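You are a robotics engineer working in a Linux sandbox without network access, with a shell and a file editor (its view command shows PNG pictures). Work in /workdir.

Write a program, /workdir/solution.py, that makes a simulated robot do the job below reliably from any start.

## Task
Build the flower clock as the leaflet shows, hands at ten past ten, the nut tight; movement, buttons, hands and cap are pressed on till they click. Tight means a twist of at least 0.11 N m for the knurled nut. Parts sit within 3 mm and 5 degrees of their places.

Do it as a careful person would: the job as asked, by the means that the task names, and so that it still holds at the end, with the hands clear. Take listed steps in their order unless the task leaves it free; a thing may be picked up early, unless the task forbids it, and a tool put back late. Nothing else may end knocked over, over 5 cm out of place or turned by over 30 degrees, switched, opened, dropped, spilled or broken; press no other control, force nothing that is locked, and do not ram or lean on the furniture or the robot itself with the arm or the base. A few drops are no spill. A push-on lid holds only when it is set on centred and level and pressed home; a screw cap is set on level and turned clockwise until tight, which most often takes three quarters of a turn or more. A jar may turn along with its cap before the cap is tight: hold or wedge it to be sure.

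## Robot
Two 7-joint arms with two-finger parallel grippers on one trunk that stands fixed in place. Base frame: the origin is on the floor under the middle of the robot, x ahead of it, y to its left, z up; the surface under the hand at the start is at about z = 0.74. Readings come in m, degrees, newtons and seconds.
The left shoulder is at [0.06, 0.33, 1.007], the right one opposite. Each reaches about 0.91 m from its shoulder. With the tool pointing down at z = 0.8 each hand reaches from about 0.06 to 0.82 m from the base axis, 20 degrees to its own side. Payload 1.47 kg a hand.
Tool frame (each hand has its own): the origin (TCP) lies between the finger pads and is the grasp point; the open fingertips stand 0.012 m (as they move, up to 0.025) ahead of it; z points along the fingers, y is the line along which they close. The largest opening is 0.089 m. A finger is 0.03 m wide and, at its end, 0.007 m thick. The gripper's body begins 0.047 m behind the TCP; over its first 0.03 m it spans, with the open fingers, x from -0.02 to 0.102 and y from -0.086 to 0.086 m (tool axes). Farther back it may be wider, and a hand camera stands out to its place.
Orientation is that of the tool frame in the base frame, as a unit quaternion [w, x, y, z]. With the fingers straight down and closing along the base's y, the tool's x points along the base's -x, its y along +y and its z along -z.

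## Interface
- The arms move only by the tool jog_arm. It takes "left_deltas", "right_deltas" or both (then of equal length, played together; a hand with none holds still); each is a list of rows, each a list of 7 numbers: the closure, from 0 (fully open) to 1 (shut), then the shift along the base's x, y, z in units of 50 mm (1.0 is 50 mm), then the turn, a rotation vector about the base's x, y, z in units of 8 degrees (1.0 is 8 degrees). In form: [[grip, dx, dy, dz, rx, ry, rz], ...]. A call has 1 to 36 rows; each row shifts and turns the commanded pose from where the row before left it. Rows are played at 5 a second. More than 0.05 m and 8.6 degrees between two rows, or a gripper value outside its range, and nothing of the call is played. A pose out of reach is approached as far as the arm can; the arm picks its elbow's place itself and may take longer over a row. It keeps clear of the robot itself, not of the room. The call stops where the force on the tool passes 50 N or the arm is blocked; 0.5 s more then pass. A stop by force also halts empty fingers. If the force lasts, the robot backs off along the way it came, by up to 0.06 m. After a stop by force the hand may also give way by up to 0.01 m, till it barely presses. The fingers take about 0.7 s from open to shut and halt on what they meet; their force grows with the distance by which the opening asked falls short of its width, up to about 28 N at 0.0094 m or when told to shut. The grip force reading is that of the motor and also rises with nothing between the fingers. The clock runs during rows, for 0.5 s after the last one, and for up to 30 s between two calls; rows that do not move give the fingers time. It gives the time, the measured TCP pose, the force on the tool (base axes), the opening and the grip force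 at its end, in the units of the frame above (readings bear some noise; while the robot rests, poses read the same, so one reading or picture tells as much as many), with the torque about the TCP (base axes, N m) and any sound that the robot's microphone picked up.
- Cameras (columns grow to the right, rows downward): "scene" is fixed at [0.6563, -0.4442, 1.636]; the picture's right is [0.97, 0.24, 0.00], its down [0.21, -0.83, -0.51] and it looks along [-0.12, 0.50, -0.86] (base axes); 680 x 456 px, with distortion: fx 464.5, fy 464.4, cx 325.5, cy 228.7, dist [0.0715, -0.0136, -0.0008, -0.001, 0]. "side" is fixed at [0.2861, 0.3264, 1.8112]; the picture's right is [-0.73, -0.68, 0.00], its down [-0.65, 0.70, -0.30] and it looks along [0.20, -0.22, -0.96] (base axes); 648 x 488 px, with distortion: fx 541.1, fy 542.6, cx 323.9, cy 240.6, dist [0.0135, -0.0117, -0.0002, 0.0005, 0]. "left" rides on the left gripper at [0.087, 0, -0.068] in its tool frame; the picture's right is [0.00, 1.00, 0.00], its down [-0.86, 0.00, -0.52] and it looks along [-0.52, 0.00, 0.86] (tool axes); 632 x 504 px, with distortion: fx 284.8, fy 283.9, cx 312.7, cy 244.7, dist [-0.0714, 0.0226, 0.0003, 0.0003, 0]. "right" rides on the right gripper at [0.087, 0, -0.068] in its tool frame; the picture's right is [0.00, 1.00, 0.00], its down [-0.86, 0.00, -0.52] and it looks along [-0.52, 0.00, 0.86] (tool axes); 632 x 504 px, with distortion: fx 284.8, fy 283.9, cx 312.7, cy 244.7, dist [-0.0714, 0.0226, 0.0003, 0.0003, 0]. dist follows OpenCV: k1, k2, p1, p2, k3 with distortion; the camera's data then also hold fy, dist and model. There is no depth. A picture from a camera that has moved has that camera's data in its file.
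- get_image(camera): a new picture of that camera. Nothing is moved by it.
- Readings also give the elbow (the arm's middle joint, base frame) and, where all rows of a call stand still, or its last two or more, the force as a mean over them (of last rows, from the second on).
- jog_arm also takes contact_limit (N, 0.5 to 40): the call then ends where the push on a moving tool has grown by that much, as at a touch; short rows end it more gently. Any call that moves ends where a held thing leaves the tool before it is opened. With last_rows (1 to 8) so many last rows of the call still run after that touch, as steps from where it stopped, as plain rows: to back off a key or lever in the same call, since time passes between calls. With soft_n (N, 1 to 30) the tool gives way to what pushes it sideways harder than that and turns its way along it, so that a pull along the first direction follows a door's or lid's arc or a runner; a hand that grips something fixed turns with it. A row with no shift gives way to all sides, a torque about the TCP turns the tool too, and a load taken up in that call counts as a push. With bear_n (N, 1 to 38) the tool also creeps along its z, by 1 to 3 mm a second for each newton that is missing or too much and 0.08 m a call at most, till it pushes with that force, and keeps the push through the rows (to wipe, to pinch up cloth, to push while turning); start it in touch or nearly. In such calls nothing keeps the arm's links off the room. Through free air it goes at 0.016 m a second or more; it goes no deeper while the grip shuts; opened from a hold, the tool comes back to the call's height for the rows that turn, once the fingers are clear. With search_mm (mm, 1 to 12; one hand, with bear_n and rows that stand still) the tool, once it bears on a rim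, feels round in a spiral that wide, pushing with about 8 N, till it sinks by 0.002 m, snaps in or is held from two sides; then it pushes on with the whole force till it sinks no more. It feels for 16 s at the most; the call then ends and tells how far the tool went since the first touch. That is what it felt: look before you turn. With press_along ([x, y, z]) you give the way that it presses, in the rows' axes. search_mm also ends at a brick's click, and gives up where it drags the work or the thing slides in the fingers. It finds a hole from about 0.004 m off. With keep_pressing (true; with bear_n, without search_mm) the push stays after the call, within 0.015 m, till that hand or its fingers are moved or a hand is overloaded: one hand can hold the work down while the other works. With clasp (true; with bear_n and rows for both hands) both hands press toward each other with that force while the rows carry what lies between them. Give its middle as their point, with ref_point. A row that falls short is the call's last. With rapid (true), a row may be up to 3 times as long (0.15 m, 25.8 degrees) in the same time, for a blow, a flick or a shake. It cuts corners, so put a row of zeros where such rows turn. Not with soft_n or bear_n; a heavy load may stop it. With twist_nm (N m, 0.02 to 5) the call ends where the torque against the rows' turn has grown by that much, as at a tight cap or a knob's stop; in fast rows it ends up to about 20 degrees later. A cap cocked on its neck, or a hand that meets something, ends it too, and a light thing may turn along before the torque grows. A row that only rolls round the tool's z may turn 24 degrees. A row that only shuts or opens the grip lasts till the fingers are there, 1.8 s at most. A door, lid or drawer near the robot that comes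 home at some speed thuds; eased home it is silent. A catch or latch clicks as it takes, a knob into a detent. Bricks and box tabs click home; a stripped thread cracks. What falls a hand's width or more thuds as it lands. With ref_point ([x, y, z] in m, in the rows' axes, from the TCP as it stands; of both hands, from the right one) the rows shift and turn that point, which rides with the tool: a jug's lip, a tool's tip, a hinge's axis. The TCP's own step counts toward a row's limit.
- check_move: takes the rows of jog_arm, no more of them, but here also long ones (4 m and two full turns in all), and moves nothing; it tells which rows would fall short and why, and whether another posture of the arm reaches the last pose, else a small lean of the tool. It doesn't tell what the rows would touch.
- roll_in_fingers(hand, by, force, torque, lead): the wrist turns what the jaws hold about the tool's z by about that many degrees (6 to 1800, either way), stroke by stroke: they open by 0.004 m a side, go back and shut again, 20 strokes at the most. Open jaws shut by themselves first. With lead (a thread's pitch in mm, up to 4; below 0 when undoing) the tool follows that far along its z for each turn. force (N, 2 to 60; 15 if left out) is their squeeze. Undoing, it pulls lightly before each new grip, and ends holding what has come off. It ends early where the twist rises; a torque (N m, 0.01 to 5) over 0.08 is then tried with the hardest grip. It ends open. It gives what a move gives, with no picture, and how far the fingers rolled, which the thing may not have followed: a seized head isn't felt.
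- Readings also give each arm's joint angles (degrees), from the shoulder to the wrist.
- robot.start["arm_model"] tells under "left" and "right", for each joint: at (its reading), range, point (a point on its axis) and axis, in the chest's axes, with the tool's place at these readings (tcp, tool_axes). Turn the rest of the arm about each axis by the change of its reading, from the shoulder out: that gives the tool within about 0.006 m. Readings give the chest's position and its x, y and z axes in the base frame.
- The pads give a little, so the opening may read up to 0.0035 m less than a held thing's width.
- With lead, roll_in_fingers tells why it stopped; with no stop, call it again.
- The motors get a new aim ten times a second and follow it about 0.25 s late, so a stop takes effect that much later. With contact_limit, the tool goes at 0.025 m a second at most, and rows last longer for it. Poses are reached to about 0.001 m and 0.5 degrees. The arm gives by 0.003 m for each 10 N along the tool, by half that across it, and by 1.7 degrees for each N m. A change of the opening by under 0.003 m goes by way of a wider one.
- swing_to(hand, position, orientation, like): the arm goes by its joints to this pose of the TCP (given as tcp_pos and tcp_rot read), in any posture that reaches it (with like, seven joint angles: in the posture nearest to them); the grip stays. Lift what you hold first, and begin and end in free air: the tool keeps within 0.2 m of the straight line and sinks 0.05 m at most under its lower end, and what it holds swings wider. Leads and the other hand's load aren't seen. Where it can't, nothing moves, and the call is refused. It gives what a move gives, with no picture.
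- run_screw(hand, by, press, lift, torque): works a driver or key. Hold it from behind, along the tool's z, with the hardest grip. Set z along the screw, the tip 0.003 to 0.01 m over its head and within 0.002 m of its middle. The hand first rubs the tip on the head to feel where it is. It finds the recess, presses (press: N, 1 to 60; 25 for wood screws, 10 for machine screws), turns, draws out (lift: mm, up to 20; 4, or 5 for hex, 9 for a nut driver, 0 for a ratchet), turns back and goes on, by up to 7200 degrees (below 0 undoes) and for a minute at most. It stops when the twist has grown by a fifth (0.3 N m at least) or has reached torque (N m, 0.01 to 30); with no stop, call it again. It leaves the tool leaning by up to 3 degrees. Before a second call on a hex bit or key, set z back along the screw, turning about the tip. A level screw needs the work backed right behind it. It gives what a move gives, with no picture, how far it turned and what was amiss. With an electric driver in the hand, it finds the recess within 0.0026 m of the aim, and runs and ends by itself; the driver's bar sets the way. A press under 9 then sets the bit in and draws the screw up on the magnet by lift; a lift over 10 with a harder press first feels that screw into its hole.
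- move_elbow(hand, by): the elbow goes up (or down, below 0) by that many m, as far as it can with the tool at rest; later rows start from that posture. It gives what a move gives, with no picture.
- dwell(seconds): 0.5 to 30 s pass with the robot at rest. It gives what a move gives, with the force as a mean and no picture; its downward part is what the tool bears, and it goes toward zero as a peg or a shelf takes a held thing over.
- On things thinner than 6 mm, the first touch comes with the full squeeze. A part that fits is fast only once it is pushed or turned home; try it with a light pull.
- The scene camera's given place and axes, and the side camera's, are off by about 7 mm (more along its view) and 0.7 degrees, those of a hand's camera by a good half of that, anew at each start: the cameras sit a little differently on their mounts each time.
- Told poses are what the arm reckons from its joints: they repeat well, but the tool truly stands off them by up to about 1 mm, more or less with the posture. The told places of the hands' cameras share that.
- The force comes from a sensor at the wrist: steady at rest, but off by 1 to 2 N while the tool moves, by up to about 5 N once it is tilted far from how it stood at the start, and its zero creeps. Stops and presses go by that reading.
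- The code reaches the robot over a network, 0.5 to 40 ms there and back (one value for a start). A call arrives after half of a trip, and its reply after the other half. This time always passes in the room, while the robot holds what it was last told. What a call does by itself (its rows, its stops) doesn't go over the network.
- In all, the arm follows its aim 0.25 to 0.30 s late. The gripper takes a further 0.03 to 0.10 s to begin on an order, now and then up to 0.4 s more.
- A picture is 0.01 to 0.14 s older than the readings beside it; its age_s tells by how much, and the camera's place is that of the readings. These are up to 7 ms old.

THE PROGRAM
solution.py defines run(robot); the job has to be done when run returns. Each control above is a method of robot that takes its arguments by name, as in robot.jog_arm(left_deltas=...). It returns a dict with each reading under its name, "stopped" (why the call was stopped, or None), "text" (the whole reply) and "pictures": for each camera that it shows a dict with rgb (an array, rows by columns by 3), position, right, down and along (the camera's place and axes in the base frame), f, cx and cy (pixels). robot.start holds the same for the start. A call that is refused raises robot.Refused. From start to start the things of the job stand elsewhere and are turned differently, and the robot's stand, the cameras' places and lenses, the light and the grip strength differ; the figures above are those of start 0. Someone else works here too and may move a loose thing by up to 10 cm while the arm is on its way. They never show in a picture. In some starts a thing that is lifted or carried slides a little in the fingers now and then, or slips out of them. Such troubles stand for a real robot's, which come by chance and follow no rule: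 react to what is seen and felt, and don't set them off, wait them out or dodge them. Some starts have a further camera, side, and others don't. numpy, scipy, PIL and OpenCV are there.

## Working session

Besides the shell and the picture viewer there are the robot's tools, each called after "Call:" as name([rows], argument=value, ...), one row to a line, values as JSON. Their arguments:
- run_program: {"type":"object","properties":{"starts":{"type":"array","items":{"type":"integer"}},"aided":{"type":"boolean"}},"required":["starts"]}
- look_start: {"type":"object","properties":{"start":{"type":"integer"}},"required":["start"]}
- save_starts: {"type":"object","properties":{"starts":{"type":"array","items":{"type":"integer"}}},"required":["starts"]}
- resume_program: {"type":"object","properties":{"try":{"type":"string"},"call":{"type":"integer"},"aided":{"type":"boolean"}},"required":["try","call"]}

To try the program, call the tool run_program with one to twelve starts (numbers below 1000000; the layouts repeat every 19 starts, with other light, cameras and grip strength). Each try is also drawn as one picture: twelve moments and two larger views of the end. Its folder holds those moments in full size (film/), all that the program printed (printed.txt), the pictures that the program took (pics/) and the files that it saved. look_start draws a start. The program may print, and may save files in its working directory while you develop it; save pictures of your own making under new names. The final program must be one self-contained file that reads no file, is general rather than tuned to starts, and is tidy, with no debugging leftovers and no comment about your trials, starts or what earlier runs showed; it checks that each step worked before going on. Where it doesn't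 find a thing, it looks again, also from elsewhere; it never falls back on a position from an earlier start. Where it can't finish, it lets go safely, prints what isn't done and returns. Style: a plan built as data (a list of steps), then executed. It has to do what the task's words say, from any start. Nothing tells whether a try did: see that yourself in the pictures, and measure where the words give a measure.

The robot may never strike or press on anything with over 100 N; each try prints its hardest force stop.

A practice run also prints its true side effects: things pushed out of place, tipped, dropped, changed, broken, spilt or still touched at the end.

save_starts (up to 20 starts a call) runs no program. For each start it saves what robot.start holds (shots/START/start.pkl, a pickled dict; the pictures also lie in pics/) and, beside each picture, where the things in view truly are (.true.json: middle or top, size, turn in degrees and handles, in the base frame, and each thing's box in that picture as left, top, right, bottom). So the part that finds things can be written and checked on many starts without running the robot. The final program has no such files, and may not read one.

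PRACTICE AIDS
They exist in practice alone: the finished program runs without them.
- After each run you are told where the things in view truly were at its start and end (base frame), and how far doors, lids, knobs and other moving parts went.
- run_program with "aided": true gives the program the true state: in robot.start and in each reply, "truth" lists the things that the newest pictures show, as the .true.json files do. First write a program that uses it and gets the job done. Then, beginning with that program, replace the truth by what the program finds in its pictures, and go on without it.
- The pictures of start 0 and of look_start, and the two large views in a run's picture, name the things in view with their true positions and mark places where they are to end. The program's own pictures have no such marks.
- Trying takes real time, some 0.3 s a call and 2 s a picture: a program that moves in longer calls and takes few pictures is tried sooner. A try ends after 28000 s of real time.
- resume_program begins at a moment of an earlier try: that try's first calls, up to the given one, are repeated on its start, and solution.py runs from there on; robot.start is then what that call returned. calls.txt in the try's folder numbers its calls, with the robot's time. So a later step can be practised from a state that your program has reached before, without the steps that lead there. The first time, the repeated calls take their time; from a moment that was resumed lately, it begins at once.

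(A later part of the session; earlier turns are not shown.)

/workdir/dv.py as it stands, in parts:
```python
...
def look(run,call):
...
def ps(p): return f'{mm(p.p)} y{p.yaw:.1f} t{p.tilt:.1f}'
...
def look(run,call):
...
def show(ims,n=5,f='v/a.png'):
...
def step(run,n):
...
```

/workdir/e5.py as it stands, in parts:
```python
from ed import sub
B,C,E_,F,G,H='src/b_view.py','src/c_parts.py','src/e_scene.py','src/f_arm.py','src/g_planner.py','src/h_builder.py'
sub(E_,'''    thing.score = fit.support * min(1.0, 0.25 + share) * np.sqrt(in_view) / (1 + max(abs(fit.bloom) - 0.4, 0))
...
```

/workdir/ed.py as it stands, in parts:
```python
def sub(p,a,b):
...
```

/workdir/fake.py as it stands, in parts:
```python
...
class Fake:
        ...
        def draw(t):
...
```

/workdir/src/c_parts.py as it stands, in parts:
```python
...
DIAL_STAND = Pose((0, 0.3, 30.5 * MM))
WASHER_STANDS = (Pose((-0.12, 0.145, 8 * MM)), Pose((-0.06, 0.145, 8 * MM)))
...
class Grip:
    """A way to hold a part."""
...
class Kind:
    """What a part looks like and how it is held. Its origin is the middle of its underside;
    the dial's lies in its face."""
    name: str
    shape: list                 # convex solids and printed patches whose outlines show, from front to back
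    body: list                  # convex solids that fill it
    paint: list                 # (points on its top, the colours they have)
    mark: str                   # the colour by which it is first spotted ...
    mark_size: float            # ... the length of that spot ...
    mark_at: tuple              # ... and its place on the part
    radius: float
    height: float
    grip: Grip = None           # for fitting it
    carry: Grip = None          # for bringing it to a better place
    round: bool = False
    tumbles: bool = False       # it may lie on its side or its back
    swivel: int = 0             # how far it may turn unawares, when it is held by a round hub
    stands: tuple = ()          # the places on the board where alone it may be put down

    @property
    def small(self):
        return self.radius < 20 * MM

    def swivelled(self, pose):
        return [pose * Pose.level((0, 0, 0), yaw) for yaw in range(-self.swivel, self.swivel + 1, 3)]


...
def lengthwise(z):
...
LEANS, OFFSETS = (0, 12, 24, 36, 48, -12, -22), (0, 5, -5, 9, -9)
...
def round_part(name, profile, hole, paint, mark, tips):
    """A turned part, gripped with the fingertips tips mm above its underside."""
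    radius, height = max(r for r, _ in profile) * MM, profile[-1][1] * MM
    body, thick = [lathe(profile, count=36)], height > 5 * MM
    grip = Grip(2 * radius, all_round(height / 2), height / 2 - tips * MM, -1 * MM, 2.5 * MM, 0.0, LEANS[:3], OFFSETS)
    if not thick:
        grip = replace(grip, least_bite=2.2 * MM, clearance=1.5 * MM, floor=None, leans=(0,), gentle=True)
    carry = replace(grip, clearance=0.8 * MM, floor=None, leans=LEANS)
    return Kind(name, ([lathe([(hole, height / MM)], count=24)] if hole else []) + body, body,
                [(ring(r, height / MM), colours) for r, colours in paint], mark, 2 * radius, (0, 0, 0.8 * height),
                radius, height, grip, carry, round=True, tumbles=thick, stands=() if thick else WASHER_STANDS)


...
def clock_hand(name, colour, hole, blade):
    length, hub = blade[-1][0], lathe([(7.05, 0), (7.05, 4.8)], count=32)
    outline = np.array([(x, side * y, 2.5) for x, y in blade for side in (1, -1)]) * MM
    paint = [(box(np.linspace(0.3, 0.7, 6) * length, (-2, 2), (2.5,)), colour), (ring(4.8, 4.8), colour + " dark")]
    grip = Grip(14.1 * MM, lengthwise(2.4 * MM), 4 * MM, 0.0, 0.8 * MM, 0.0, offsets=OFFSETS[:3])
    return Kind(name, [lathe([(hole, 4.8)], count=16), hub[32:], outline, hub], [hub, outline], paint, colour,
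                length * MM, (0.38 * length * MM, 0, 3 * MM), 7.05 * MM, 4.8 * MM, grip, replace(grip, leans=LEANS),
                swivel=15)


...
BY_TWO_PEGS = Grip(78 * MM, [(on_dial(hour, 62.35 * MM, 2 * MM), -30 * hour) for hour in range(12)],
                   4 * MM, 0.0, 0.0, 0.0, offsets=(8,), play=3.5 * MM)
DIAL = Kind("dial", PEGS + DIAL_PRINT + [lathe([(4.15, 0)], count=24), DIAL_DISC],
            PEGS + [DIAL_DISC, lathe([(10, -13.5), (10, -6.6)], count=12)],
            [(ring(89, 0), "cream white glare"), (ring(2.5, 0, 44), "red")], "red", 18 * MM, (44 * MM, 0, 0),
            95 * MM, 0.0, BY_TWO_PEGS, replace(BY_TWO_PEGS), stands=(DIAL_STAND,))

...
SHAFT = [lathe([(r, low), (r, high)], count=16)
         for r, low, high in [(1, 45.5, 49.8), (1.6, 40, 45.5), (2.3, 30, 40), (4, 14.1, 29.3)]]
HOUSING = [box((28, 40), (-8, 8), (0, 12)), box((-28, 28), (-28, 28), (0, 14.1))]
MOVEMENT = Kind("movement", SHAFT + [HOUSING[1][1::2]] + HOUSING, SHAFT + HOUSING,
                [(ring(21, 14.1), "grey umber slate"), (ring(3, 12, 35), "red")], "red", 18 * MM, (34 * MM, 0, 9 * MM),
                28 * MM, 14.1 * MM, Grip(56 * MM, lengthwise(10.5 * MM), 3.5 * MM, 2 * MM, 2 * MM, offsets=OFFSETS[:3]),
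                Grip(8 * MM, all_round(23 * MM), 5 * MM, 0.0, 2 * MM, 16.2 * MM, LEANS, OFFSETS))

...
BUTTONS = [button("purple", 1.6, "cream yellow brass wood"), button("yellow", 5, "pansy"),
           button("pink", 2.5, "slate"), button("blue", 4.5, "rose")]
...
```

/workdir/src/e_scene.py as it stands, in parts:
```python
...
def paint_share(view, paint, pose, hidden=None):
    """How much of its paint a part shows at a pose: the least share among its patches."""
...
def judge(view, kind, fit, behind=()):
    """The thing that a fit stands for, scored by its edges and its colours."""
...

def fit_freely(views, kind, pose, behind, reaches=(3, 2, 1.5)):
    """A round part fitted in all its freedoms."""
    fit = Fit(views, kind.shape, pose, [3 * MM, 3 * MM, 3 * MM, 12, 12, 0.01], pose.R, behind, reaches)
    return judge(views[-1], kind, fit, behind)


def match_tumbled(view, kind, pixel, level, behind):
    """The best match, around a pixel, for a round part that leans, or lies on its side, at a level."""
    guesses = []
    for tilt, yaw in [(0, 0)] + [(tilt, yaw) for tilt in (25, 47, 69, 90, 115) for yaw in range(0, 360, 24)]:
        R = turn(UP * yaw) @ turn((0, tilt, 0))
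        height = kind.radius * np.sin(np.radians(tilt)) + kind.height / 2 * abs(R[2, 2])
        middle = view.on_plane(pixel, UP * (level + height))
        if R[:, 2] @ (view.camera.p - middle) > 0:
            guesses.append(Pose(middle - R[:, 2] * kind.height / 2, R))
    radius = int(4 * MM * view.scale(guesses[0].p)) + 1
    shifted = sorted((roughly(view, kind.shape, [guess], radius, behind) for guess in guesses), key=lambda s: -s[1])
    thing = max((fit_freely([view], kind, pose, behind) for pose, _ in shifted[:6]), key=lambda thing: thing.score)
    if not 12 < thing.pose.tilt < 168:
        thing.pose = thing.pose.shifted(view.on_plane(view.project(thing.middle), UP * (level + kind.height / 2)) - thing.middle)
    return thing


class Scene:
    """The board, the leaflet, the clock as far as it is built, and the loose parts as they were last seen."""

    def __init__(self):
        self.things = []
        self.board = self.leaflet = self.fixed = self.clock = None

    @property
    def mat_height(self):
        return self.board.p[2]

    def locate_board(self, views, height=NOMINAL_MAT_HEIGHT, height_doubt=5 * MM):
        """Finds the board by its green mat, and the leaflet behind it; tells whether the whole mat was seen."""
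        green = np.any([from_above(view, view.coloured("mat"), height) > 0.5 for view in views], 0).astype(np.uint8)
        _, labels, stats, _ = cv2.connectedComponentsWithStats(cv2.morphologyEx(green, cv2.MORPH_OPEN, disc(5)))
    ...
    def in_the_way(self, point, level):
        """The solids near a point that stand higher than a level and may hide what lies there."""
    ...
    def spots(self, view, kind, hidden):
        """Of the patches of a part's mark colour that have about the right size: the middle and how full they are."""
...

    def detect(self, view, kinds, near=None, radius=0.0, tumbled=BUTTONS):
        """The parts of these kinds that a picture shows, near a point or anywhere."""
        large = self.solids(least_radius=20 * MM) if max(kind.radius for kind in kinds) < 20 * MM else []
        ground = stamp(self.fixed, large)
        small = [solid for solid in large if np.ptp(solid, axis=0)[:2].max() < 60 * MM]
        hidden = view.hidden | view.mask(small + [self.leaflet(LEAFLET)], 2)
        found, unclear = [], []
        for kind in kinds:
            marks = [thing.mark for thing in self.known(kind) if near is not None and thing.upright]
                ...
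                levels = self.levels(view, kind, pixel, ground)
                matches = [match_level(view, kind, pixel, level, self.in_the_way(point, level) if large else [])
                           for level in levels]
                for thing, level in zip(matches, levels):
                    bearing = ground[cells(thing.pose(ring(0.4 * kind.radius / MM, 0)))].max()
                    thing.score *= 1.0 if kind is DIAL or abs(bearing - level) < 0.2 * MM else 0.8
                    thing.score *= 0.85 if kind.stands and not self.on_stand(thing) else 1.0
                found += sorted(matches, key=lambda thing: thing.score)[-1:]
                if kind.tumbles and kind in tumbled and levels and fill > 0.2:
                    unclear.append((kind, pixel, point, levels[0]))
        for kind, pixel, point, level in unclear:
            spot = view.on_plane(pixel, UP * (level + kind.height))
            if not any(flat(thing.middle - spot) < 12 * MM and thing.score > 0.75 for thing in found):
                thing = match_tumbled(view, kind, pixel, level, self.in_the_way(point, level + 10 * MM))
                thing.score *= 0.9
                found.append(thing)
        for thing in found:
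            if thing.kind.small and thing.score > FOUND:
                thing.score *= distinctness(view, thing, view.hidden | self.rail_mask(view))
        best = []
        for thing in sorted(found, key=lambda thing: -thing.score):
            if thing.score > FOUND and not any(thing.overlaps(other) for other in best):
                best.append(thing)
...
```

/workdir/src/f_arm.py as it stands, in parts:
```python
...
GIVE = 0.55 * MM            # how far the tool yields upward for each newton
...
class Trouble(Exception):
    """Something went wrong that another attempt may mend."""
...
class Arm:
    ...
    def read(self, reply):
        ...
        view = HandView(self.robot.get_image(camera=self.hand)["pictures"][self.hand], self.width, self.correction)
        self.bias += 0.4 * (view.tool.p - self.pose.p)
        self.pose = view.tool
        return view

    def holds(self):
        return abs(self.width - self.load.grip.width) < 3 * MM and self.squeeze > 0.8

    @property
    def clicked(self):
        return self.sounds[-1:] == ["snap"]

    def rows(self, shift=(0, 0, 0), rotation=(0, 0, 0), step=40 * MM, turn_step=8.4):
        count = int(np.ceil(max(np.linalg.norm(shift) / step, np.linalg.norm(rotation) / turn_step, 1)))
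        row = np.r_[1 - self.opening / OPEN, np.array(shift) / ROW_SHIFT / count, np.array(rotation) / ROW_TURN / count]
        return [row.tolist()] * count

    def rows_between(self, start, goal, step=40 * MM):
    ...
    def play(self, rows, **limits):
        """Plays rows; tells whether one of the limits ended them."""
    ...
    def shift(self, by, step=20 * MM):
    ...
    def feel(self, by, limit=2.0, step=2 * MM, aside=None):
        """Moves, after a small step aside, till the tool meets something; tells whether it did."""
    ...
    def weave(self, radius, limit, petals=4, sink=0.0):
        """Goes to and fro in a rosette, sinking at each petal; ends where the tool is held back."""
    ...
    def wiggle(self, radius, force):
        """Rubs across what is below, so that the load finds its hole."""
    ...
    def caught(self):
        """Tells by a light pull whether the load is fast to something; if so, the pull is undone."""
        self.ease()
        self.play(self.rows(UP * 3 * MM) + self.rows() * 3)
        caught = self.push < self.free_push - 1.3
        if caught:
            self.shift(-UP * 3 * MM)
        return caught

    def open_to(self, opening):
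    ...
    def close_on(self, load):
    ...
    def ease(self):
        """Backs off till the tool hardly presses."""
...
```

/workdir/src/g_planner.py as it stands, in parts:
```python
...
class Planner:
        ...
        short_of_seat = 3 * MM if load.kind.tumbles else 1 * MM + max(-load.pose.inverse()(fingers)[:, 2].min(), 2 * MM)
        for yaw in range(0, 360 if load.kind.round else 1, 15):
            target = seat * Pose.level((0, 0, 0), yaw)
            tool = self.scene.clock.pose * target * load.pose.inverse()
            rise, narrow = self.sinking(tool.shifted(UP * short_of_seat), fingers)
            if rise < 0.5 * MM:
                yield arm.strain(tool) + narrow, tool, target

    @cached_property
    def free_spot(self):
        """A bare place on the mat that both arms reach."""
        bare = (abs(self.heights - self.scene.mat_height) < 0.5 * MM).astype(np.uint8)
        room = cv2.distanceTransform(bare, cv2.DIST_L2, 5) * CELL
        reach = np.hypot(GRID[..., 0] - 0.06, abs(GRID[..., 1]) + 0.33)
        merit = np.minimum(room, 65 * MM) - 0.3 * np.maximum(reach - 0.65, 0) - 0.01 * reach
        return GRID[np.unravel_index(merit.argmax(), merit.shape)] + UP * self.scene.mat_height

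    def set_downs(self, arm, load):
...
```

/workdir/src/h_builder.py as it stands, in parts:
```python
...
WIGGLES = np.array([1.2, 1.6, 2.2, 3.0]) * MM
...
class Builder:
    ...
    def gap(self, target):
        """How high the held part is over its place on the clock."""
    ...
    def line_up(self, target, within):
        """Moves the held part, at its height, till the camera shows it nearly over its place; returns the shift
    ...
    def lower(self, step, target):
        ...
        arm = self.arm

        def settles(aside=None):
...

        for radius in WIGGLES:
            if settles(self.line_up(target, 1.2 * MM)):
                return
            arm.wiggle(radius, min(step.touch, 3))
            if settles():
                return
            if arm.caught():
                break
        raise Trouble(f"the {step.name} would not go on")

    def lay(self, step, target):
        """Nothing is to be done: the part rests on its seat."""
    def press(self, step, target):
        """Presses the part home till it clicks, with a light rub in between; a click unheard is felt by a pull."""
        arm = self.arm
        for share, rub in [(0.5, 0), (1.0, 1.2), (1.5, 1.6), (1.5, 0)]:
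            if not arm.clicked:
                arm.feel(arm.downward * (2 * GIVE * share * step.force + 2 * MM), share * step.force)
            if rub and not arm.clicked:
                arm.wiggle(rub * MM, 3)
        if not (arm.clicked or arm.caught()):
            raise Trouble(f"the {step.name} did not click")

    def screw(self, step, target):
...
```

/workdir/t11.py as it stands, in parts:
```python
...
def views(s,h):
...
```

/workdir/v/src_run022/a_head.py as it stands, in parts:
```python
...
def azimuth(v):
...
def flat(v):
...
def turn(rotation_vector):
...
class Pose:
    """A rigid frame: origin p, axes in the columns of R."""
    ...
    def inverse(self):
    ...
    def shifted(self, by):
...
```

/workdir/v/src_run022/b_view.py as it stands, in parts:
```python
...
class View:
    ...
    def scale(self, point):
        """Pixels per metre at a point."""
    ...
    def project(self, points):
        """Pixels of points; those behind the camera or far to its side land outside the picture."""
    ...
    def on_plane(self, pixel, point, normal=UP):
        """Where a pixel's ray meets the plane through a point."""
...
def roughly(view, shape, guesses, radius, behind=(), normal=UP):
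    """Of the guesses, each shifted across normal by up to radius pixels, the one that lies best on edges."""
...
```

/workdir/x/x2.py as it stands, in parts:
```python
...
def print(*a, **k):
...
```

```bash
cd /workdir && cp -r src v/src_pre026 && cat > e1.py <<'EOF'
from ed import sub
A,H,C,E,G='src/f_arm.py','src/h_builder.py','src/c_parts.py','src/e_scene.py','src/g_planner.py'
sub(A,'''        """Tells by a light pull whether the load is fast to something; if so, the pull is undone."""
        self.ease()
        self.play(self.rows(UP * 3 * MM) + self.rows() * 3)
        caught = self.push < self.free_push - 1.3
        if caught:
            self.shift(-UP * 3 * MM)
        return caught
''','''        """Tells by a light pull whether the load is fast to something."""
        self.ease()
        self.play(self.rows(UP * 3 * MM) + self.rows() * 3)
        caught = self.push < self.free_push - 1.3
        self.shift(-UP * 3 * MM)
        return caught
''')
sub(A,'''    @property
    def downward(self):''','''    def grip_higher(self, by):
        """Takes a new grip on a load that stands on something."""
        load = self.load
        self.open_to(load.grip.width + 6 * MM)
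        self.shift(UP * by)
        self.close_on(replace(load, pose=load.pose.shifted(UP * by)))

    @property
    def downward(self):''')
sub(H,'''        """Presses the part home till it clicks, with a light rub in between; a click unheard is felt by a pull."""
        arm = self.arm
        for share, rub in [(0.5, 0), (1.0, 1.2), (1.5, 1.6), (1.5, 0)]:
            if not arm.clicked:
                arm.feel(arm.downward * (2 * GIVE * share * step.force + 2 * MM), share * step.force)
            if rub and not arm.clicked:
                arm.wiggle(rub * MM, 3)
        if not (arm.clicked or arm.caught()):
            raise Trouble(f"the {step.name} did not click")
''','''        """Presses the part home till it clicks, or till a pull shows it to be fast. Where it does neither,
        the fingertips may be standing on the clock, and they take a higher grip."""
        arm = self.arm
        for rub in WIGGLES[:3]:
            for share in (0.5, 1.0, 1.5):
                if share > 1 and not arm.clicked:
                    arm.wiggle(rub, 3)
                if not arm.clicked:
                    arm.feel(arm.downward * (2 * GIVE * share * step.force + 2 * MM), share * step.force)
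            if arm.clicked or arm.caught():
                return
            arm.grip_higher(1.2 * MM)
        raise Trouble(f"the {step.name} did not click")
''')
sub(H,'''        for radius in WIGGLES:
            if settles(self.line_up(target, 1.2 * MM)):
                return
            arm.wiggle(radius, min(step.touch, 3))
            if settles():
''','''        for radius in WIGGLES:
            aside = self.line_up(target, 1.2 * MM)
            if arm.load.grip.gentle:
                arm.shift(aside + UP * (step.entry + 2.5 * MM - self.gap(target)))
                arm.weave(radius, 3.5, petals=12, sink=0.4 * MM)
            elif settles(aside):
                return
            else:
                arm.wiggle(radius, min(step.touch, 3))
            if settles():
''')
sub(C,"Grip(56 * MM, lengthwise(10.5 * MM), 3.5 * MM, 2 * MM, 2 * MM, offsets=OFFSETS[:3])","Grip(56 * MM, lengthwise(11.5 * MM), 3.5 * MM, 2 * MM, 2 * MM, offsets=OFFSETS[:3])")
EOF
PYTHONPATH=. python e1.py; cat lab.py | head -40; for r in 023_start0 023_start1 023_start18 023_start28; do grep get_image runs/$r/log.txt | tail -4 | cut -c1-70; done; cat x/x2.py | head -30
```

```text
"""dev helpers on top of the src modules"""
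import sys,glob,json,pickle,time,os
sys.path.insert(0,'/workdir')
for _f in sorted(glob.glob('/workdir/src/[a-y]_*.py')): exec(compile(open(_f).read(),_f,'exec'))
from geo import load_cam
from mont import mont
np.set_printoptions(precision=4,suppress=True,linewidth=200)
def fixpose(f): return Pose(f[:3],turn(f[3:]))
def pics14(s): return sorted(x for x in glob.glob(f'/workdir/runs/014_start{s}/pics/*.png') if '/000_' not in x)
def truth(s): 
    T={}
    for f in glob.glob(f'/workdir/shots/{s}/pics/*.true.json'):
        for t in json.load(open(f))['things']: T[(t['name'],tuple(t['centre']))]=t
    return list(T.values())
def dial_xy(s): return np.array([t for t in truth(s) if 'dial' in t['name']][0]['centre'][:2])
def draw(v,solids,size=500,pad=10,behind=(),box=None):
    P,uv,n=v.outline(solids,behind)
    if len(uv)==0: return np.zeros((50,50,3),np.uint8)
    lo=np.maximum(uv.min(0)-pad,0).astype(int); hi=np.minimum(uv.max(0)+pad,v.rgb.shape[1::-1]).astype(int)
    if box is not None: lo,hi=np.array(box[:2]),np.array(box[2:])
    k=size/max(hi-lo)
    im=cv2.resize(v.rgb[lo[1]:hi[1],lo[0]:hi[0]],None,fx=k,fy=k,interpolation=cv2.INTER_CUBIC)
    if im.mean()<90: im=(255*(im/255.)**.6).astype(np.uint8)
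    for p in uv: cv2.circle(im,tuple(((p-lo+.5)*k-.5).round().astype(int).tolist()),1 if k>3 else 0,(255,0,0),-1)
    return im
def ortho(v,pose,z,half,res,c=(0,0)):
    n=int(2*half/res); g=(np.arange(n)-(n-1)/2)*res
    X=c[0]-g[:,None]+0*g[None]; Y=c[1]-g[None]+0*g[:,None]
    return sample(v.rgb,v.project(pose(np.dstack([X,Y,np.full_like(X,z)]))),cv2.INTER_CUBIC)
def grid(im,half,res,step=.01,c=(0,0)):
    im=im.copy(); n=im.shape[0]
    for k in np.arange(-20,21):
        for ax in (0,1):
            i=int(round((n-1)/2-(k*step-c[ax])/res))
            if 0<=i<n:
                if ax==0: im[i,::4]=(255,0,0) if k==0 else (0,0,255)
                else: im[::4,i]=(255,0,0) if k==0 else (0,0,255)
    return im
375 l take.inspect.look_from.look get_image #72
384 l _exp.look_from.look get_image #73
387 r _exp.look_from.look get_image #74
390 l _exp.look_from.look get_image #75
305 l take.inspect.look_from.look get_image #62
314 l _exp.look_from.look get_image #63
316 l _exp.look_from.look get_image #64
318 l _exp.look_from.look get_image #65
387 l take.inspect.look_from.look get_image #80
396 l _exp.look_from.look get_image #81
398 l _exp.look_from.look get_image #82
401 r _exp.look_from.look get_image #83
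368 l take.inspect.look_from.look get_image #71
377 l _exp.look_from.look get_image #72
379 l _exp.look_from.look get_image #73
381 l _exp.look_from.look get_image #74

def tr(tap, *names):
    return [(t['centre'], t['tilt']) for t in getattr(tap, 'truth', []) if any(n in t['name'] for n in names)]
def see(s, kind, near, yaw):
    v = s.look_from(s.arm, Pose(near + UP * 90 * MM, pointing_down(yaw)))
    b = Fit([v], [MAT], s.scene.board, [2 * MM, 0.1 * MM, 0.1 * MM, .01, .01, .3], reaches=(6, 4, 3, 2))
    ts = s.scene.detect(v, [kind], near, 0.06)
    return (ts[0] if ts else None), b
def put(s, y):
    arm = s.arm; B = s.scene.board
    tool = Pose(B((-.125, y, 0)), pointing_down(tool_yaw(arm.pose))); tool = tool.shifted(-tool.R @ arm.load.pose.p)
    s.go(tool); arm.move(tool.shifted(UP * 20 * MM)); arm.feel(-UP * 26 * MM); s.release()
def push(s, t, by, yaw):
    arm = s.arm; d = unit(by); tool = Pose(t.pose.p - d * (t.kind.radius + 11 * MM) + UP * tip_reach(0), pointing_down(yaw)); arm.opening = 0.0
    s.go(tool); arm.move(tool.shifted(UP * 10 * MM)); arm.feel(-UP * 14 * MM, aside=(tool.p - arm.pose.p) * (1, 1, 0))
    arm.shift((tool.p - arm.pose.p) * (1, 1, 0) + by + d * 4 * MM, step=3 * MM); f = arm.push; end = arm.pose.p; arm.shift(-d * 2 * MM); arm.shift(UP * 8 * MM)
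    return end, f
def _exp(s, step):
    tap = s.left.robot; P = make_plan(); B = s.scene.board; out = -B.R[:, 0]; yaw = B.yaw + 180
    m = s.scene.known(MOVEMENT)[0].pose.p; key = min({(.658, -.259): 0, (.524, -.182): 1, (.669, -.035): 28, (.56, -.232): 18}.items(), key=lambda i: flat(m[:2] - i[0]))[1]
    st = P[1] if key in (28, 18) else P[3]; kind = st.kind; y = 0.10; w = kind.grip.width
    if key in (28, 18):
        _carry(s, P[0])
        try:
            s.take(st); arm = s.arm
            for e in [(0, 0), (.9, 0), (-.9, 0)]:
                t = s.bring(st); aside = s.line_up(t, 1.2 * MM) + arm.pose.R @ np.r_[e, 0] * MM
                arm.shift(aside); g0 = s.gap(t); arm.weave(1.2 * MM, 2, 14, 0.4 * MM); g1 = s.gap(t); wv = bool(arm.stopped)
                arm.feel(-UP * (s.gap(t) + 1 * MM), 2); g2 = s.gap(t)
                s.go(arm.pose); s.see_load(arm.look())
```

```bash
cd /workdir && cat > t70.py <<'EOF'
from dv import *
S=[('023_start0',384),('023_start0',390),('023_start1',314),('023_start1',318),('023_start18',396),('023_start18',401),('023_start28',377),('023_start28',381),('024_start28',61),('024_start28',69),('024_start28',77),('024_start28',53)]
ims=[]
for r,c in S:
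    b,v=look(r,c); ims.append(cv2.resize(v.rgb,(395,315)))
    try: print(r,c,[(t['name'],t['centre'],t['tilt'],t['yaw']) for t in pickle.load(open(f'runs/{r}/truth{c}.pk','rb')) if ('dial' in t['name'] and '023' in r) or ('move' in t['name'] and '024' in r)])
    except Exception as e: print(r,c,e)
show(ims,4)
EOF
python t70.py
```

```text
023_start0 384 [('clock dial', [0.544, 0.12, 0.779], 3, -51.0)]
023_start0 390 [('clock dial', [0.544, 0.12, 0.779], 3, -51.0)]
023_start1 314 [('clock dial', [0.599, 0.3, 0.774], 0, -54.0)]
023_start1 318 [('clock dial', [0.599, 0.3, 0.774], 0, -54.0)]
023_start18 396 [('clock dial', [0.597, 0.198, 0.765], 8, -54.0)]
023_start18 401 [('clock dial', [0.597, 0.198, 0.765], 8, -54.0)]
023_start28 377 [('clock dial', [0.545, 0.345, 0.764], 8, -54.0)]
023_start28 381 [('clock dial', [0.545, 0.345, 0.764], 8, -54.0)]
024_start28 61 [('clock movement', [0.516, 0.029, 0.765], 128, 108.0)]
024_start28 69 [('clock movement', [0.516, 0.029, 0.765], 128, 108.0)]
024_start28 77 [('clock movement', [0.516, 0.029, 0.765], 128, 108.0)]
024_start28 53 [('clock movement', [0.516, 0.029, 0.765], 128, 108.0)]
```

View /workdir/v/a.png

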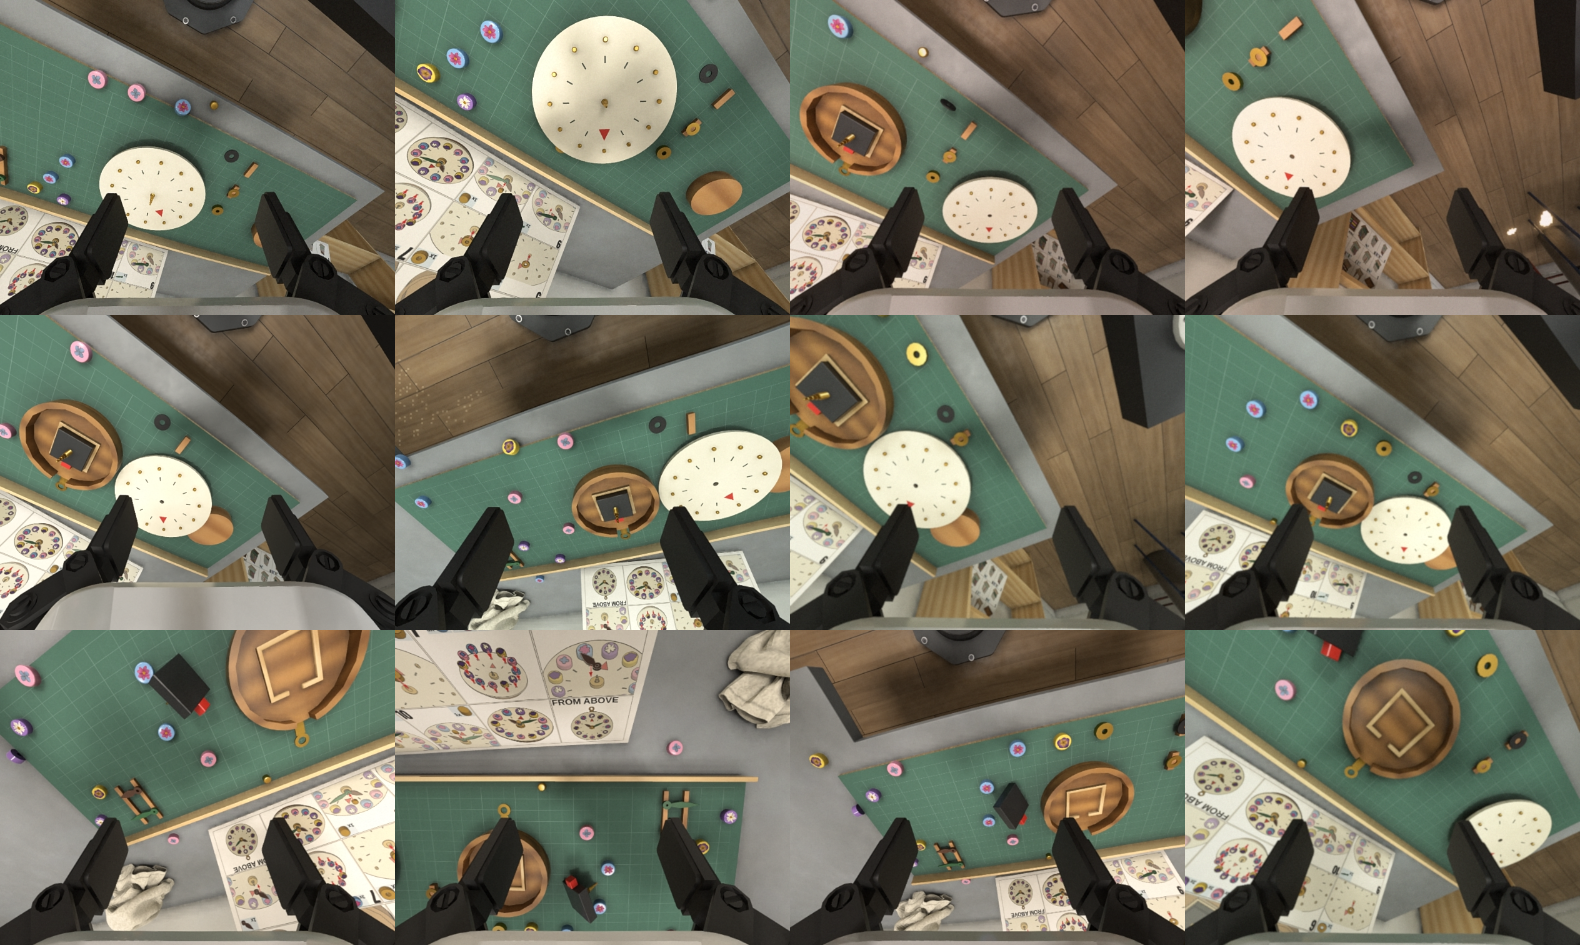

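```bash
cd /workdir && cat > e2.py <<'EOF'
from ed import sub
A,H,C,E,G='src/f_arm.py','src/h_builder.py','src/c_parts.py','src/e_scene.py','src/g_planner.py'
sub(H,'''        for rub in WIGGLES[:3]:
            for share in (0.5, 1.0, 1.5):''','''        for attempt, rub in enumerate(WIGGLES[:3]):
            if attempt:
                arm.grip_higher(1.2 * MM)
            for share in (0.5, 1.0, 1.5):''')
sub(H,'''                return
            arm.grip_higher(1.2 * MM)
''','''                return
''')
sub(C,'''    tumbles: bool = False       # it may lie on its side or its back
''','''    tilts: tuple = ()           # at which it may come to rest after a fall
''')
sub(C,'''    def swivelled(self, pose):''','''    @property
    def tumbles(self):
        return max(self.tilts) >= 90

    @cached_property
    def attitudes(self):
        """The turns in which it may lie after a fall."""
        return [turn(UP * direction) @ turn((0, tilt, 0)) @ turn(UP * yaw) for tilt in self.tilts
                for direction in range(0, 360, 24 if tilt > 15 else 60 if tilt else 360)
                for yaw in range(0, 1 if self.round else 360, 90 if tilt >= 90 else 10)]

    def swivelled(self, pose):''')
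sub(C,'''round=True, tumbles=thick, stands=() if thick else WASHER_STANDS)''','''round=True, tilts=(0, 25, 47, 69, 90, 115) if thick else (12, 25),
                stands=() if thick else WASHER_STANDS)''')
sub(C,'''                swivel=15)''','''                tilts=(8, 20), swivel=15)''')
sub(C,'''replace(BY_TWO_PEGS), stands=(DIAL_STAND,))''','''replace(BY_TWO_PEGS), tilts=(0, 7), stands=(DIAL_STAND,))''')
sub(C,'''16.2 * MM, LEANS, OFFSETS))''','''16.2 * MM, LEANS, OFFSETS), tilts=(10, 25, 90, 128))''')
s=open(E).read()
a,b=s.index('def fit_freely'),s.index('class Scene')
s=s[:a]+'''def fit_freely(views, kind, pose, behind, reaches=(3, 2, 1.5)):
    """A part fitted in all its freedoms."""
    slack = 3 * MM if kind.small else 10 * MM
    fit = Fit(views, kind.shape, pose, [slack] * 3 + [12, 12, 0.01 if kind.round else 8], pose.R, behind, reaches)
    return judge(views[-1], kind, fit, behind)


def match_fallen(view, kind, pixel, levels, behind):
    """The best match for a part that leans or lies on its side at one of the levels, with its mark at a pixel."""
    anchor = UP * kind.height / 2 if kind.round else np.array(kind.mark_at)
    corners, guesses = np.vstack(kind.body) - anchor, []
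    for level, R in itertools.product(levels, kind.attitudes):
        point = view.on_plane(pixel, UP * (level - (corners @ R[2]).min()))
        if not kind.round or R[:, 2] @ (view.camera.p - point) > 0:
            guesses.append(Pose(point - R @ anchor, R))
    if not kind.round:
        guesses = sorted(guesses, key=lambda guess: -filling(view, kind, guess))[:30]
    radius = int(4 * MM * view.scale(guesses[0].p)) + 1
    shifted = sorted((roughly(view, kind.shape, [guess], radius, behind) for guess in guesses), key=lambda s: -s[1])
    reaches = (3, 2, 1.5) if kind.small else (10, 7, 5, 4, 3, 2, 1.5)
    thing = max((fit_freely([view], kind, pose, behind, reaches) for pose, _ in shifted[:6]), key=lambda thing: thing.score)
    if kind.tumbles and not 12 < thing.pose.tilt < 168:
        middle = view.on_plane(view.project(thing.middle), UP * (levels[0] + kind.height / 2))
        thing.pose = thing.pose.shifted(middle - thing.middle)
    return thing


def filling(view, kind, pose):
    """How well a part's main colour fills its outline at a pose, and no more than that."""
    main = pose(kind.main)
    hull = main[cv2.convexHull(view.project(main).astype(np.float32), returnPoints=False).ravel()] - main.mean(0)
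    rim = np.vstack([hull, (hull + np.roll(hull, 1, 0)) / 2])
    inside, outside = (paint_share(view, [(rim * share, kind.paint[0][1])], Pose(main.mean(0))) for share in (0.85, 1.15))
    return inside - 0.5 * outside


'''+s[b:]
s=s.replace('''                if kind.tumbles and kind in tumbled and levels and fill > 0.2:
                    unclear.append((kind, pixel, point, levels[0]))
        for kind, pixel, point, level in unclear:
            spot = view.on_plane(pixel, UP * (level + kind.height))
            if not any(flat(thing.middle - spot) < 12 * MM and thing.score > 0.75 for thing in found):
                thing = match_tumbled(view, kind, pixel, level, self.in_the_way(point, level + 10 * MM))
''','''                if kind in fallen and levels and fill > (0.2 if kind.round else 0.05):
                    levels = self.mat_height + np.array([0, 12, 24]) * MM if kind is DIAL else levels[:1]
                    unclear.append((kind, pixel, point, levels))
        for kind, pixel, point, levels in unclear:
            spot = view.on_plane(pixel, UP * (levels[0] + kind.height))
            if not any(flat(thing.mark - spot) < max(12 * MM, kind.radius / 2) and thing.score > 0.75 for thing in found):
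                behind = self.in_the_way(point, levels[0] + 10 * MM) if large else []
                thing = match_fallen(view, kind, pixel, levels, behind)
''').replace('tumbled=BUTTONS','fallen=BUTTONS')
open(E,'w').write(s)
s=open(H).read().replace('tumbled=','fallen='); open(H,'w').write(s)
sub(C,'''    @property
    def tumbles(self):''','''    @cached_property
    def main(self):
        """Points on its largest solid."""
        solid = max(self.body, key=lambda solid: np.ptp(solid, axis=0).max())
        return solid[::1 + len(solid) // 24]

    @property
    def tumbles(self):''')
EOF
PYTHONPATH=. python e2.py; cat > t71.py <<'EOF'
from dv import *
S=[('023_start0',384),('023_start0',387),('023_start0',390),('023_start1',314),('023_start1',316),('023_start1',318),('023_start18',396),('023_start18',398),('023_start18',401),('023_start28',377),('023_start28',379),('023_start28',381),('024_start28',61),('024_start28',69),('024_start28',77),('024_start28',66),('024_start28',55),('024_start28',57)]
ims=[]
for r,c in S:
    try: b,v=look(r,c)
    except Exception as e: print(r,c,'no'); continue
    K=DIAL if '023' in r else MOVEMENT
    tr=[(t['centre'],t['tilt'],t['yaw']) for t in pickle.load(open(f'runs/{r}/truth{c}.pk','rb')) if K.name in t['name']]
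    b.scene.things=[t for t in b.scene.things if t.kind is not K]
    t0=time.time(); ts=b.scene.detect(v,[K],fallen=[K])
    print(r,c,tr,[(ps(t.pose),round(t.score,2),[float(x) for x in t.dbg]) for t in ts],f'{time.time()-t0:.1f}s')
    ims.append(cv2.resize(draw(v,[ts[0].pose(s) for s in K.shape],260,15) if ts else v.rgb,(260,260)))
show(ims,6)
EOF
python t71.py
```

```text
023_start0 384 [([0.544, 0.12, 0.779], 3, -51.0)] [('(545.8 118.6 785.0) y39.2 t2.8', np.float64(0.86), [0.95, 1.0, 1.0, -0.09])] 0.7s
023_start0 387 [([0.544, 0.12, 0.779], 3, -51.0)] [('(542.9 119.4 784.8) y39.2 t2.8', np.float64(0.84), [0.93, 1.0, 1.0, -0.01])] 0.7s
023_start0 390 [([0.544, 0.12, 0.779], 3, -51.0)] [('(545.8 119.3 785.1) y39.3 t2.7', np.float64(0.9), [1.0, 1.0, 1.0, -0.09])] 0.8s
023_start1 314 [([0.599, 0.3, 0.774], 0, -54.0)] [('(600.1 299.0 779.6) y36.2 t0.0', np.float64(0.95), [0.95, 1.0, 1.0, -0.02])] 0.7s
023_start1 316 [([0.599, 0.3, 0.774], 0, -54.0)] [('(600.5 299.5 779.7) y36.2 t0.0', np.float64(0.99), [0.99, 1.0, 1.0, -0.05])] 0.9s
023_start1 318 [([0.599, 0.3, 0.774], 0, -54.0)] [('(600.4 299.4 779.0) y36.1 t0.0', np.float64(0.95), [0.95, 1.0, 1.0, -0.02])] 0.1s
023_start18 396 [([0.597, 0.198, 0.765], 8, -54.0)] [('(596.4 199.4 769.5) y35.2 t7.8', np.float64(0.84), [0.93, 1.0, 1.0, -0.08])] 1.4s
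023_start18 398 [([0.597, 0.198, 0.765], 8, -54.0)] [('(596.3 199.4 769.8) y35.2 t7.8', np.float64(0.89), [0.99, 1.0, 1.0, -0.1])] 1.6s
023_start18 401 [([0.597, 0.198, 0.765], 8, -54.0)] [('(598.1 197.5 770.4) y35.3 t8.0', np.float64(0.86), [0.96, 1.0, 1.0, -0.07])] 1.4s
023_start28 377 [([0.545, 0.345, 0.764], 8, -54.0)] [('(545.2 342.9 768.9) y35.2 t8.2', np.float64(0.79), [0.88, 1.0, 1.0, -0.06])] 1.6s
023_start28 379 [([0.545, 0.345, 0.764], 8, -54.0)] [('(545.1 342.6 769.3) y35.3 t8.2', np.float64(0.86), [0.96, 1.0, 1.0, -0.14])] 1.6s
023_start28 381 [([0.545, 0.345, 0.764], 8, -54.0)] [('(545.8 344.1 769.4) y35.2 t7.2', np.float64(0.67), [0.75, 1.0, 1.0, 0.11])] 1.4s
024_start28 61 [([0.516, 0.029, 0.765], 128, 108.0)] [('(506.6 33.3 772.9) y18.0 t59.1', np.float64(0.52), [0.58, 1.0, 1.0, 0.23])] 0.5s
024_start28 69 [([0.516, 0.029, 0.765], 128, 108.0)] [] 0.4s
024_start28 77 [([0.516, 0.029, 0.765], 128, 108.0)] [('(493.6 34.2 781.7) y21.5 t58.4', np.float64(0.59), [0.65, 1.0, 1.0, -0.14])] 0.4s
024_start28 66 [([0.516, 0.029, 0.765], 128, 108.0)] [('(502.7 34.5 775.5) y22.7 t58.3', np.float64(0.56), [0.62, 1.0, 1.0, -0.26])] 0.4s
024_start28 55 [([0.516, 0.029, 0.765], 128, 108.0)] [('(506.9 34.8 768.4) y17.4 t51.2', np.float64(0.78), [0.87, 1.0, 1.0, 0.09])] 0.4s
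024_start28 57 [([0.516, 0.029, 0.765], 128, 108.0)] [] 1.0s
```

View /workdir/v/a.png

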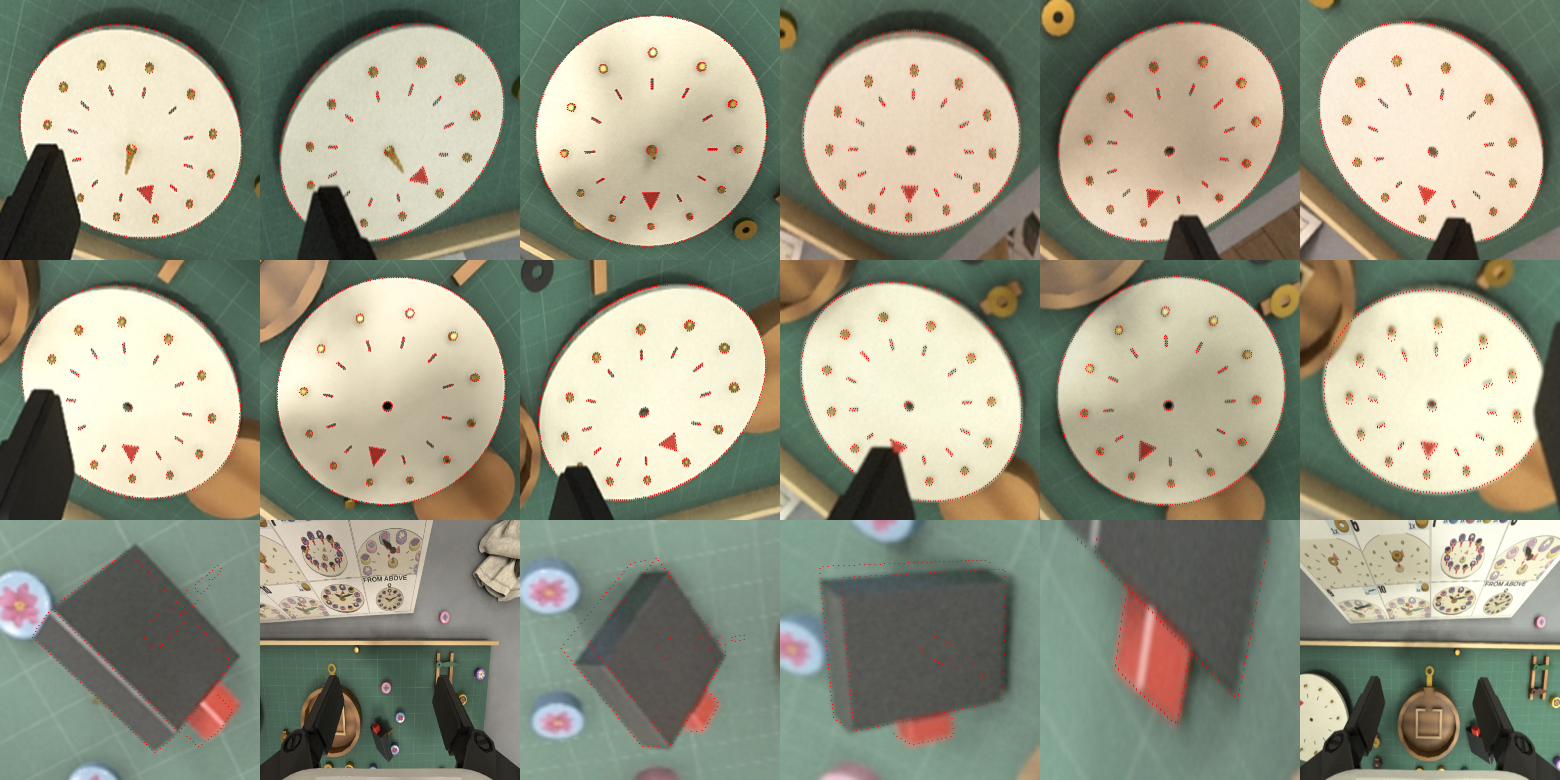

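```bash
cd /workdir && cat > e3.py <<'EOF'
from ed import sub
A,H,C,E,G='src/f_arm.py','src/h_builder.py','src/c_parts.py','src/e_scene.py','src/g_planner.py'
sub(C,'''    round: bool = False
''','''    round: bool = False
    rear: list = None           # its shape as it shows from behind, if that differs
''')
sub(C,'''    def swivelled(self, pose):''','''    def shape_in(self, view, pose):
        return self.rear if self.rear and pose.inverse()(view.camera.p)[2] < self.height / 2 else self.shape

    def swivelled(self, pose):''')
sub(C,'''tilts=(10, 25, 90, 128))''','''tilts=(10, 25, 90, 128),
                rear=[HOUSING[1][::2]] + HOUSING[::-1] + SHAFT[::-1])''')
sub(E,'''    fit = Fit(views, kind.shape, pose, [slack] * 3 + [12, 12, 0.01 if kind.round else 8], pose.R, behind, reaches)
''','''    spread = [slack] * 3 + [12, 12, 0.01 if kind.round else 8]
    fit = Fit(views, kind.shape_in(views[-1], pose), pose, spread, pose.R, behind, reaches)
''')
sub(E,'''    shifted = sorted((roughly(view, kind.shape, [guess], radius, behind) for guess in guesses), key=lambda s: -s[1])
''','''    shifted = [roughly(view, kind.shape_in(view, guess), [guess], radius, behind) for guess in guesses]
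    shifted.sort(key=lambda match: -match[1])
''')
sub(E,'if kind.tumbles and not 12 <','if kind.round and not 12 <')
EOF
PYTHONPATH=. python e3.py; sed -i 's/^ims=\[\]/S=S[12:]+[("024_start28",c) for c in (53,64,73,81,83,85,88,90,92,94)]; ims=[]/' t71.py; grep get_image runs/024_start28/log.txt | sed -n 13,36p | cut -d' ' -f1 | tr '\n' ' '; python t71.py
```

```text
53 55 57 61 64 66 69 73 77 80 83 86 89 93 97 100 102 104 108 111 114 116 119 123 024_start28 61 [([0.516, 0.029, 0.765], 128, 108.0)] [('(502.5 46.6 778.6) y18.1 t126.1', np.float64(0.72), [0.79, 1.0, 1.0, -0.01])] 0.5s
024_start28 69 [([0.516, 0.029, 0.765], 128, 108.0)] [] 0.4s
024_start28 77 [([0.516, 0.029, 0.765], 128, 108.0)] [('(493.6 34.2 781.7) y21.5 t58.4', np.float64(0.59), [0.65, 1.0, 1.0, -0.14])] 0.4s
024_start28 66 [([0.516, 0.029, 0.765], 128, 108.0)] [('(502.7 34.5 775.5) y22.7 t58.3', np.float64(0.56), [0.62, 1.0, 1.0, -0.26])] 0.4s
024_start28 55 [([0.516, 0.029, 0.765], 128, 108.0)] [('(506.9 34.8 768.4) y17.4 t51.2', np.float64(0.78), [0.87, 1.0, 1.0, 0.09])] 0.4s
024_start28 57 [([0.516, 0.029, 0.765], 128, 108.0)] [] 1.0s
024_start28 53 [([0.516, 0.029, 0.765], 128, 108.0)] [('(507.6 33.5 763.8) y18.8 t47.2', np.float64(0.75), [0.83, 1.0, 1.0, 0.21])] 0.4s
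024_start28 64 [([0.516, 0.029, 0.765], 128, 108.0)] [] 0.6s
024_start28 73 [([0.516, 0.029, 0.765], 128, 108.0)] [('(511.6 53.6 791.6) y19.6 t129.0', np.float64(0.6), [0.67, 1.0, 1.0, 0.08])] 0.4s
024_start28 81 no
024_start28 83 [([0.516, 0.029, 0.765], 128, 108.0)] [] 0.0s
024_start28 85 no
024_start28 88 no
024_start28 90 no
024_start28 92 no
024_start28 94 no
```

View /workdir/v/a.png

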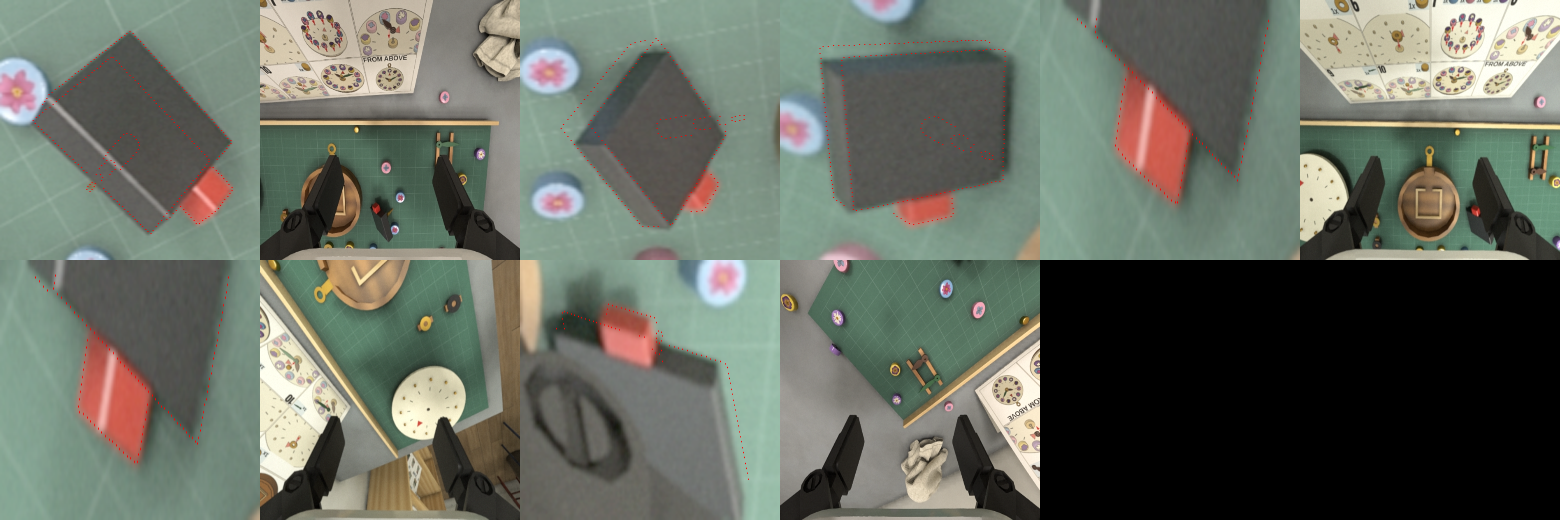

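```bash
cd /workdir && cat > t72.py <<'EOF'
from dv import *
b,v=look('024_start28',61); b.scene.things=[t for t in b.scene.things if t.kind is not MOVEMENT]
T=b.scene.detect(v,[MOVEMENT],fallen=[MOVEMENT])[0].pose
vs=[look('024_start28',c)[1] for c in (61,66,77)]
T=Fit(vs,MOVEMENT.rear,T,[.005]*3+[5,5,5],reaches=(6,4,3,2,1.5)).pose; print(ps(T),min(T(s)[:,2].min() for s in MOVEMENT.body), azimuth(T.R[:,2]))
for c in (61,66,69,77,55,53):
    b,v=look('024_start28',c); t=fit_freely([v],MOVEMENT,T,[]); 
    sp=[(np.round(np.array(p)-v.project(T(MOVEMENT.mark_at)),1),round(f,2)) for p,_,f in b.scene.spots(v,MOVEMENT,v.hidden) if flat(_-T.p)<.08]
    print(c,round(t.score,2),[float(x) for x in t.dbg],'fill',round(filling(v,MOVEMENT,T),2),sp,round(v.scale(T.p)/1000,2),'rough',roughly(v,MOVEMENT.shape_in(v,T),[T],3)[1])
EOF
python t72.py
```

```text
(502.7 46.0 779.8) y18.2 t128.4 0.7480826971573751 -71.93409187042909
61 0.99 [0.99, 1.0, 1.0, 0.08] fill 1.0 [(array([ 2.5, -2.5]), np.float64(0.92))] 1.4 rough 0.7517462968826294
66 0.42 [0.61, 0.44, 1.0, 0.25] fill 0.75 [(array([-0.9,  4. ]), np.float64(0.78))] 1.11 rough 0.5787399411201477
69 0.81 [0.86, 0.69, 1.0, -0.13] fill 0.67 [(array([-3.,  3.]), np.float64(1.14))] 0.99 rough 0.5408952832221985
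77 0.22 [0.9, 0.0, 1.0, 0.07] fill 0.83 [(array([4.4, 0.8]), np.float64(0.58))] 0.96 rough 0.6604562997817993
55 0.85 [0.85, 1.0, 1.0, -0.18] fill 1.0 [(array([ 0.3, -0.2]), np.float64(1.1))] 1.65 rough 0.5856618285179138
53 0.78 [0.78, 1.0, 1.0, -0.05] fill 1.0 [(array([ 0.3, -0.3]), np.float64(1.09))] 1.65 rough 0.5596867203712463
```

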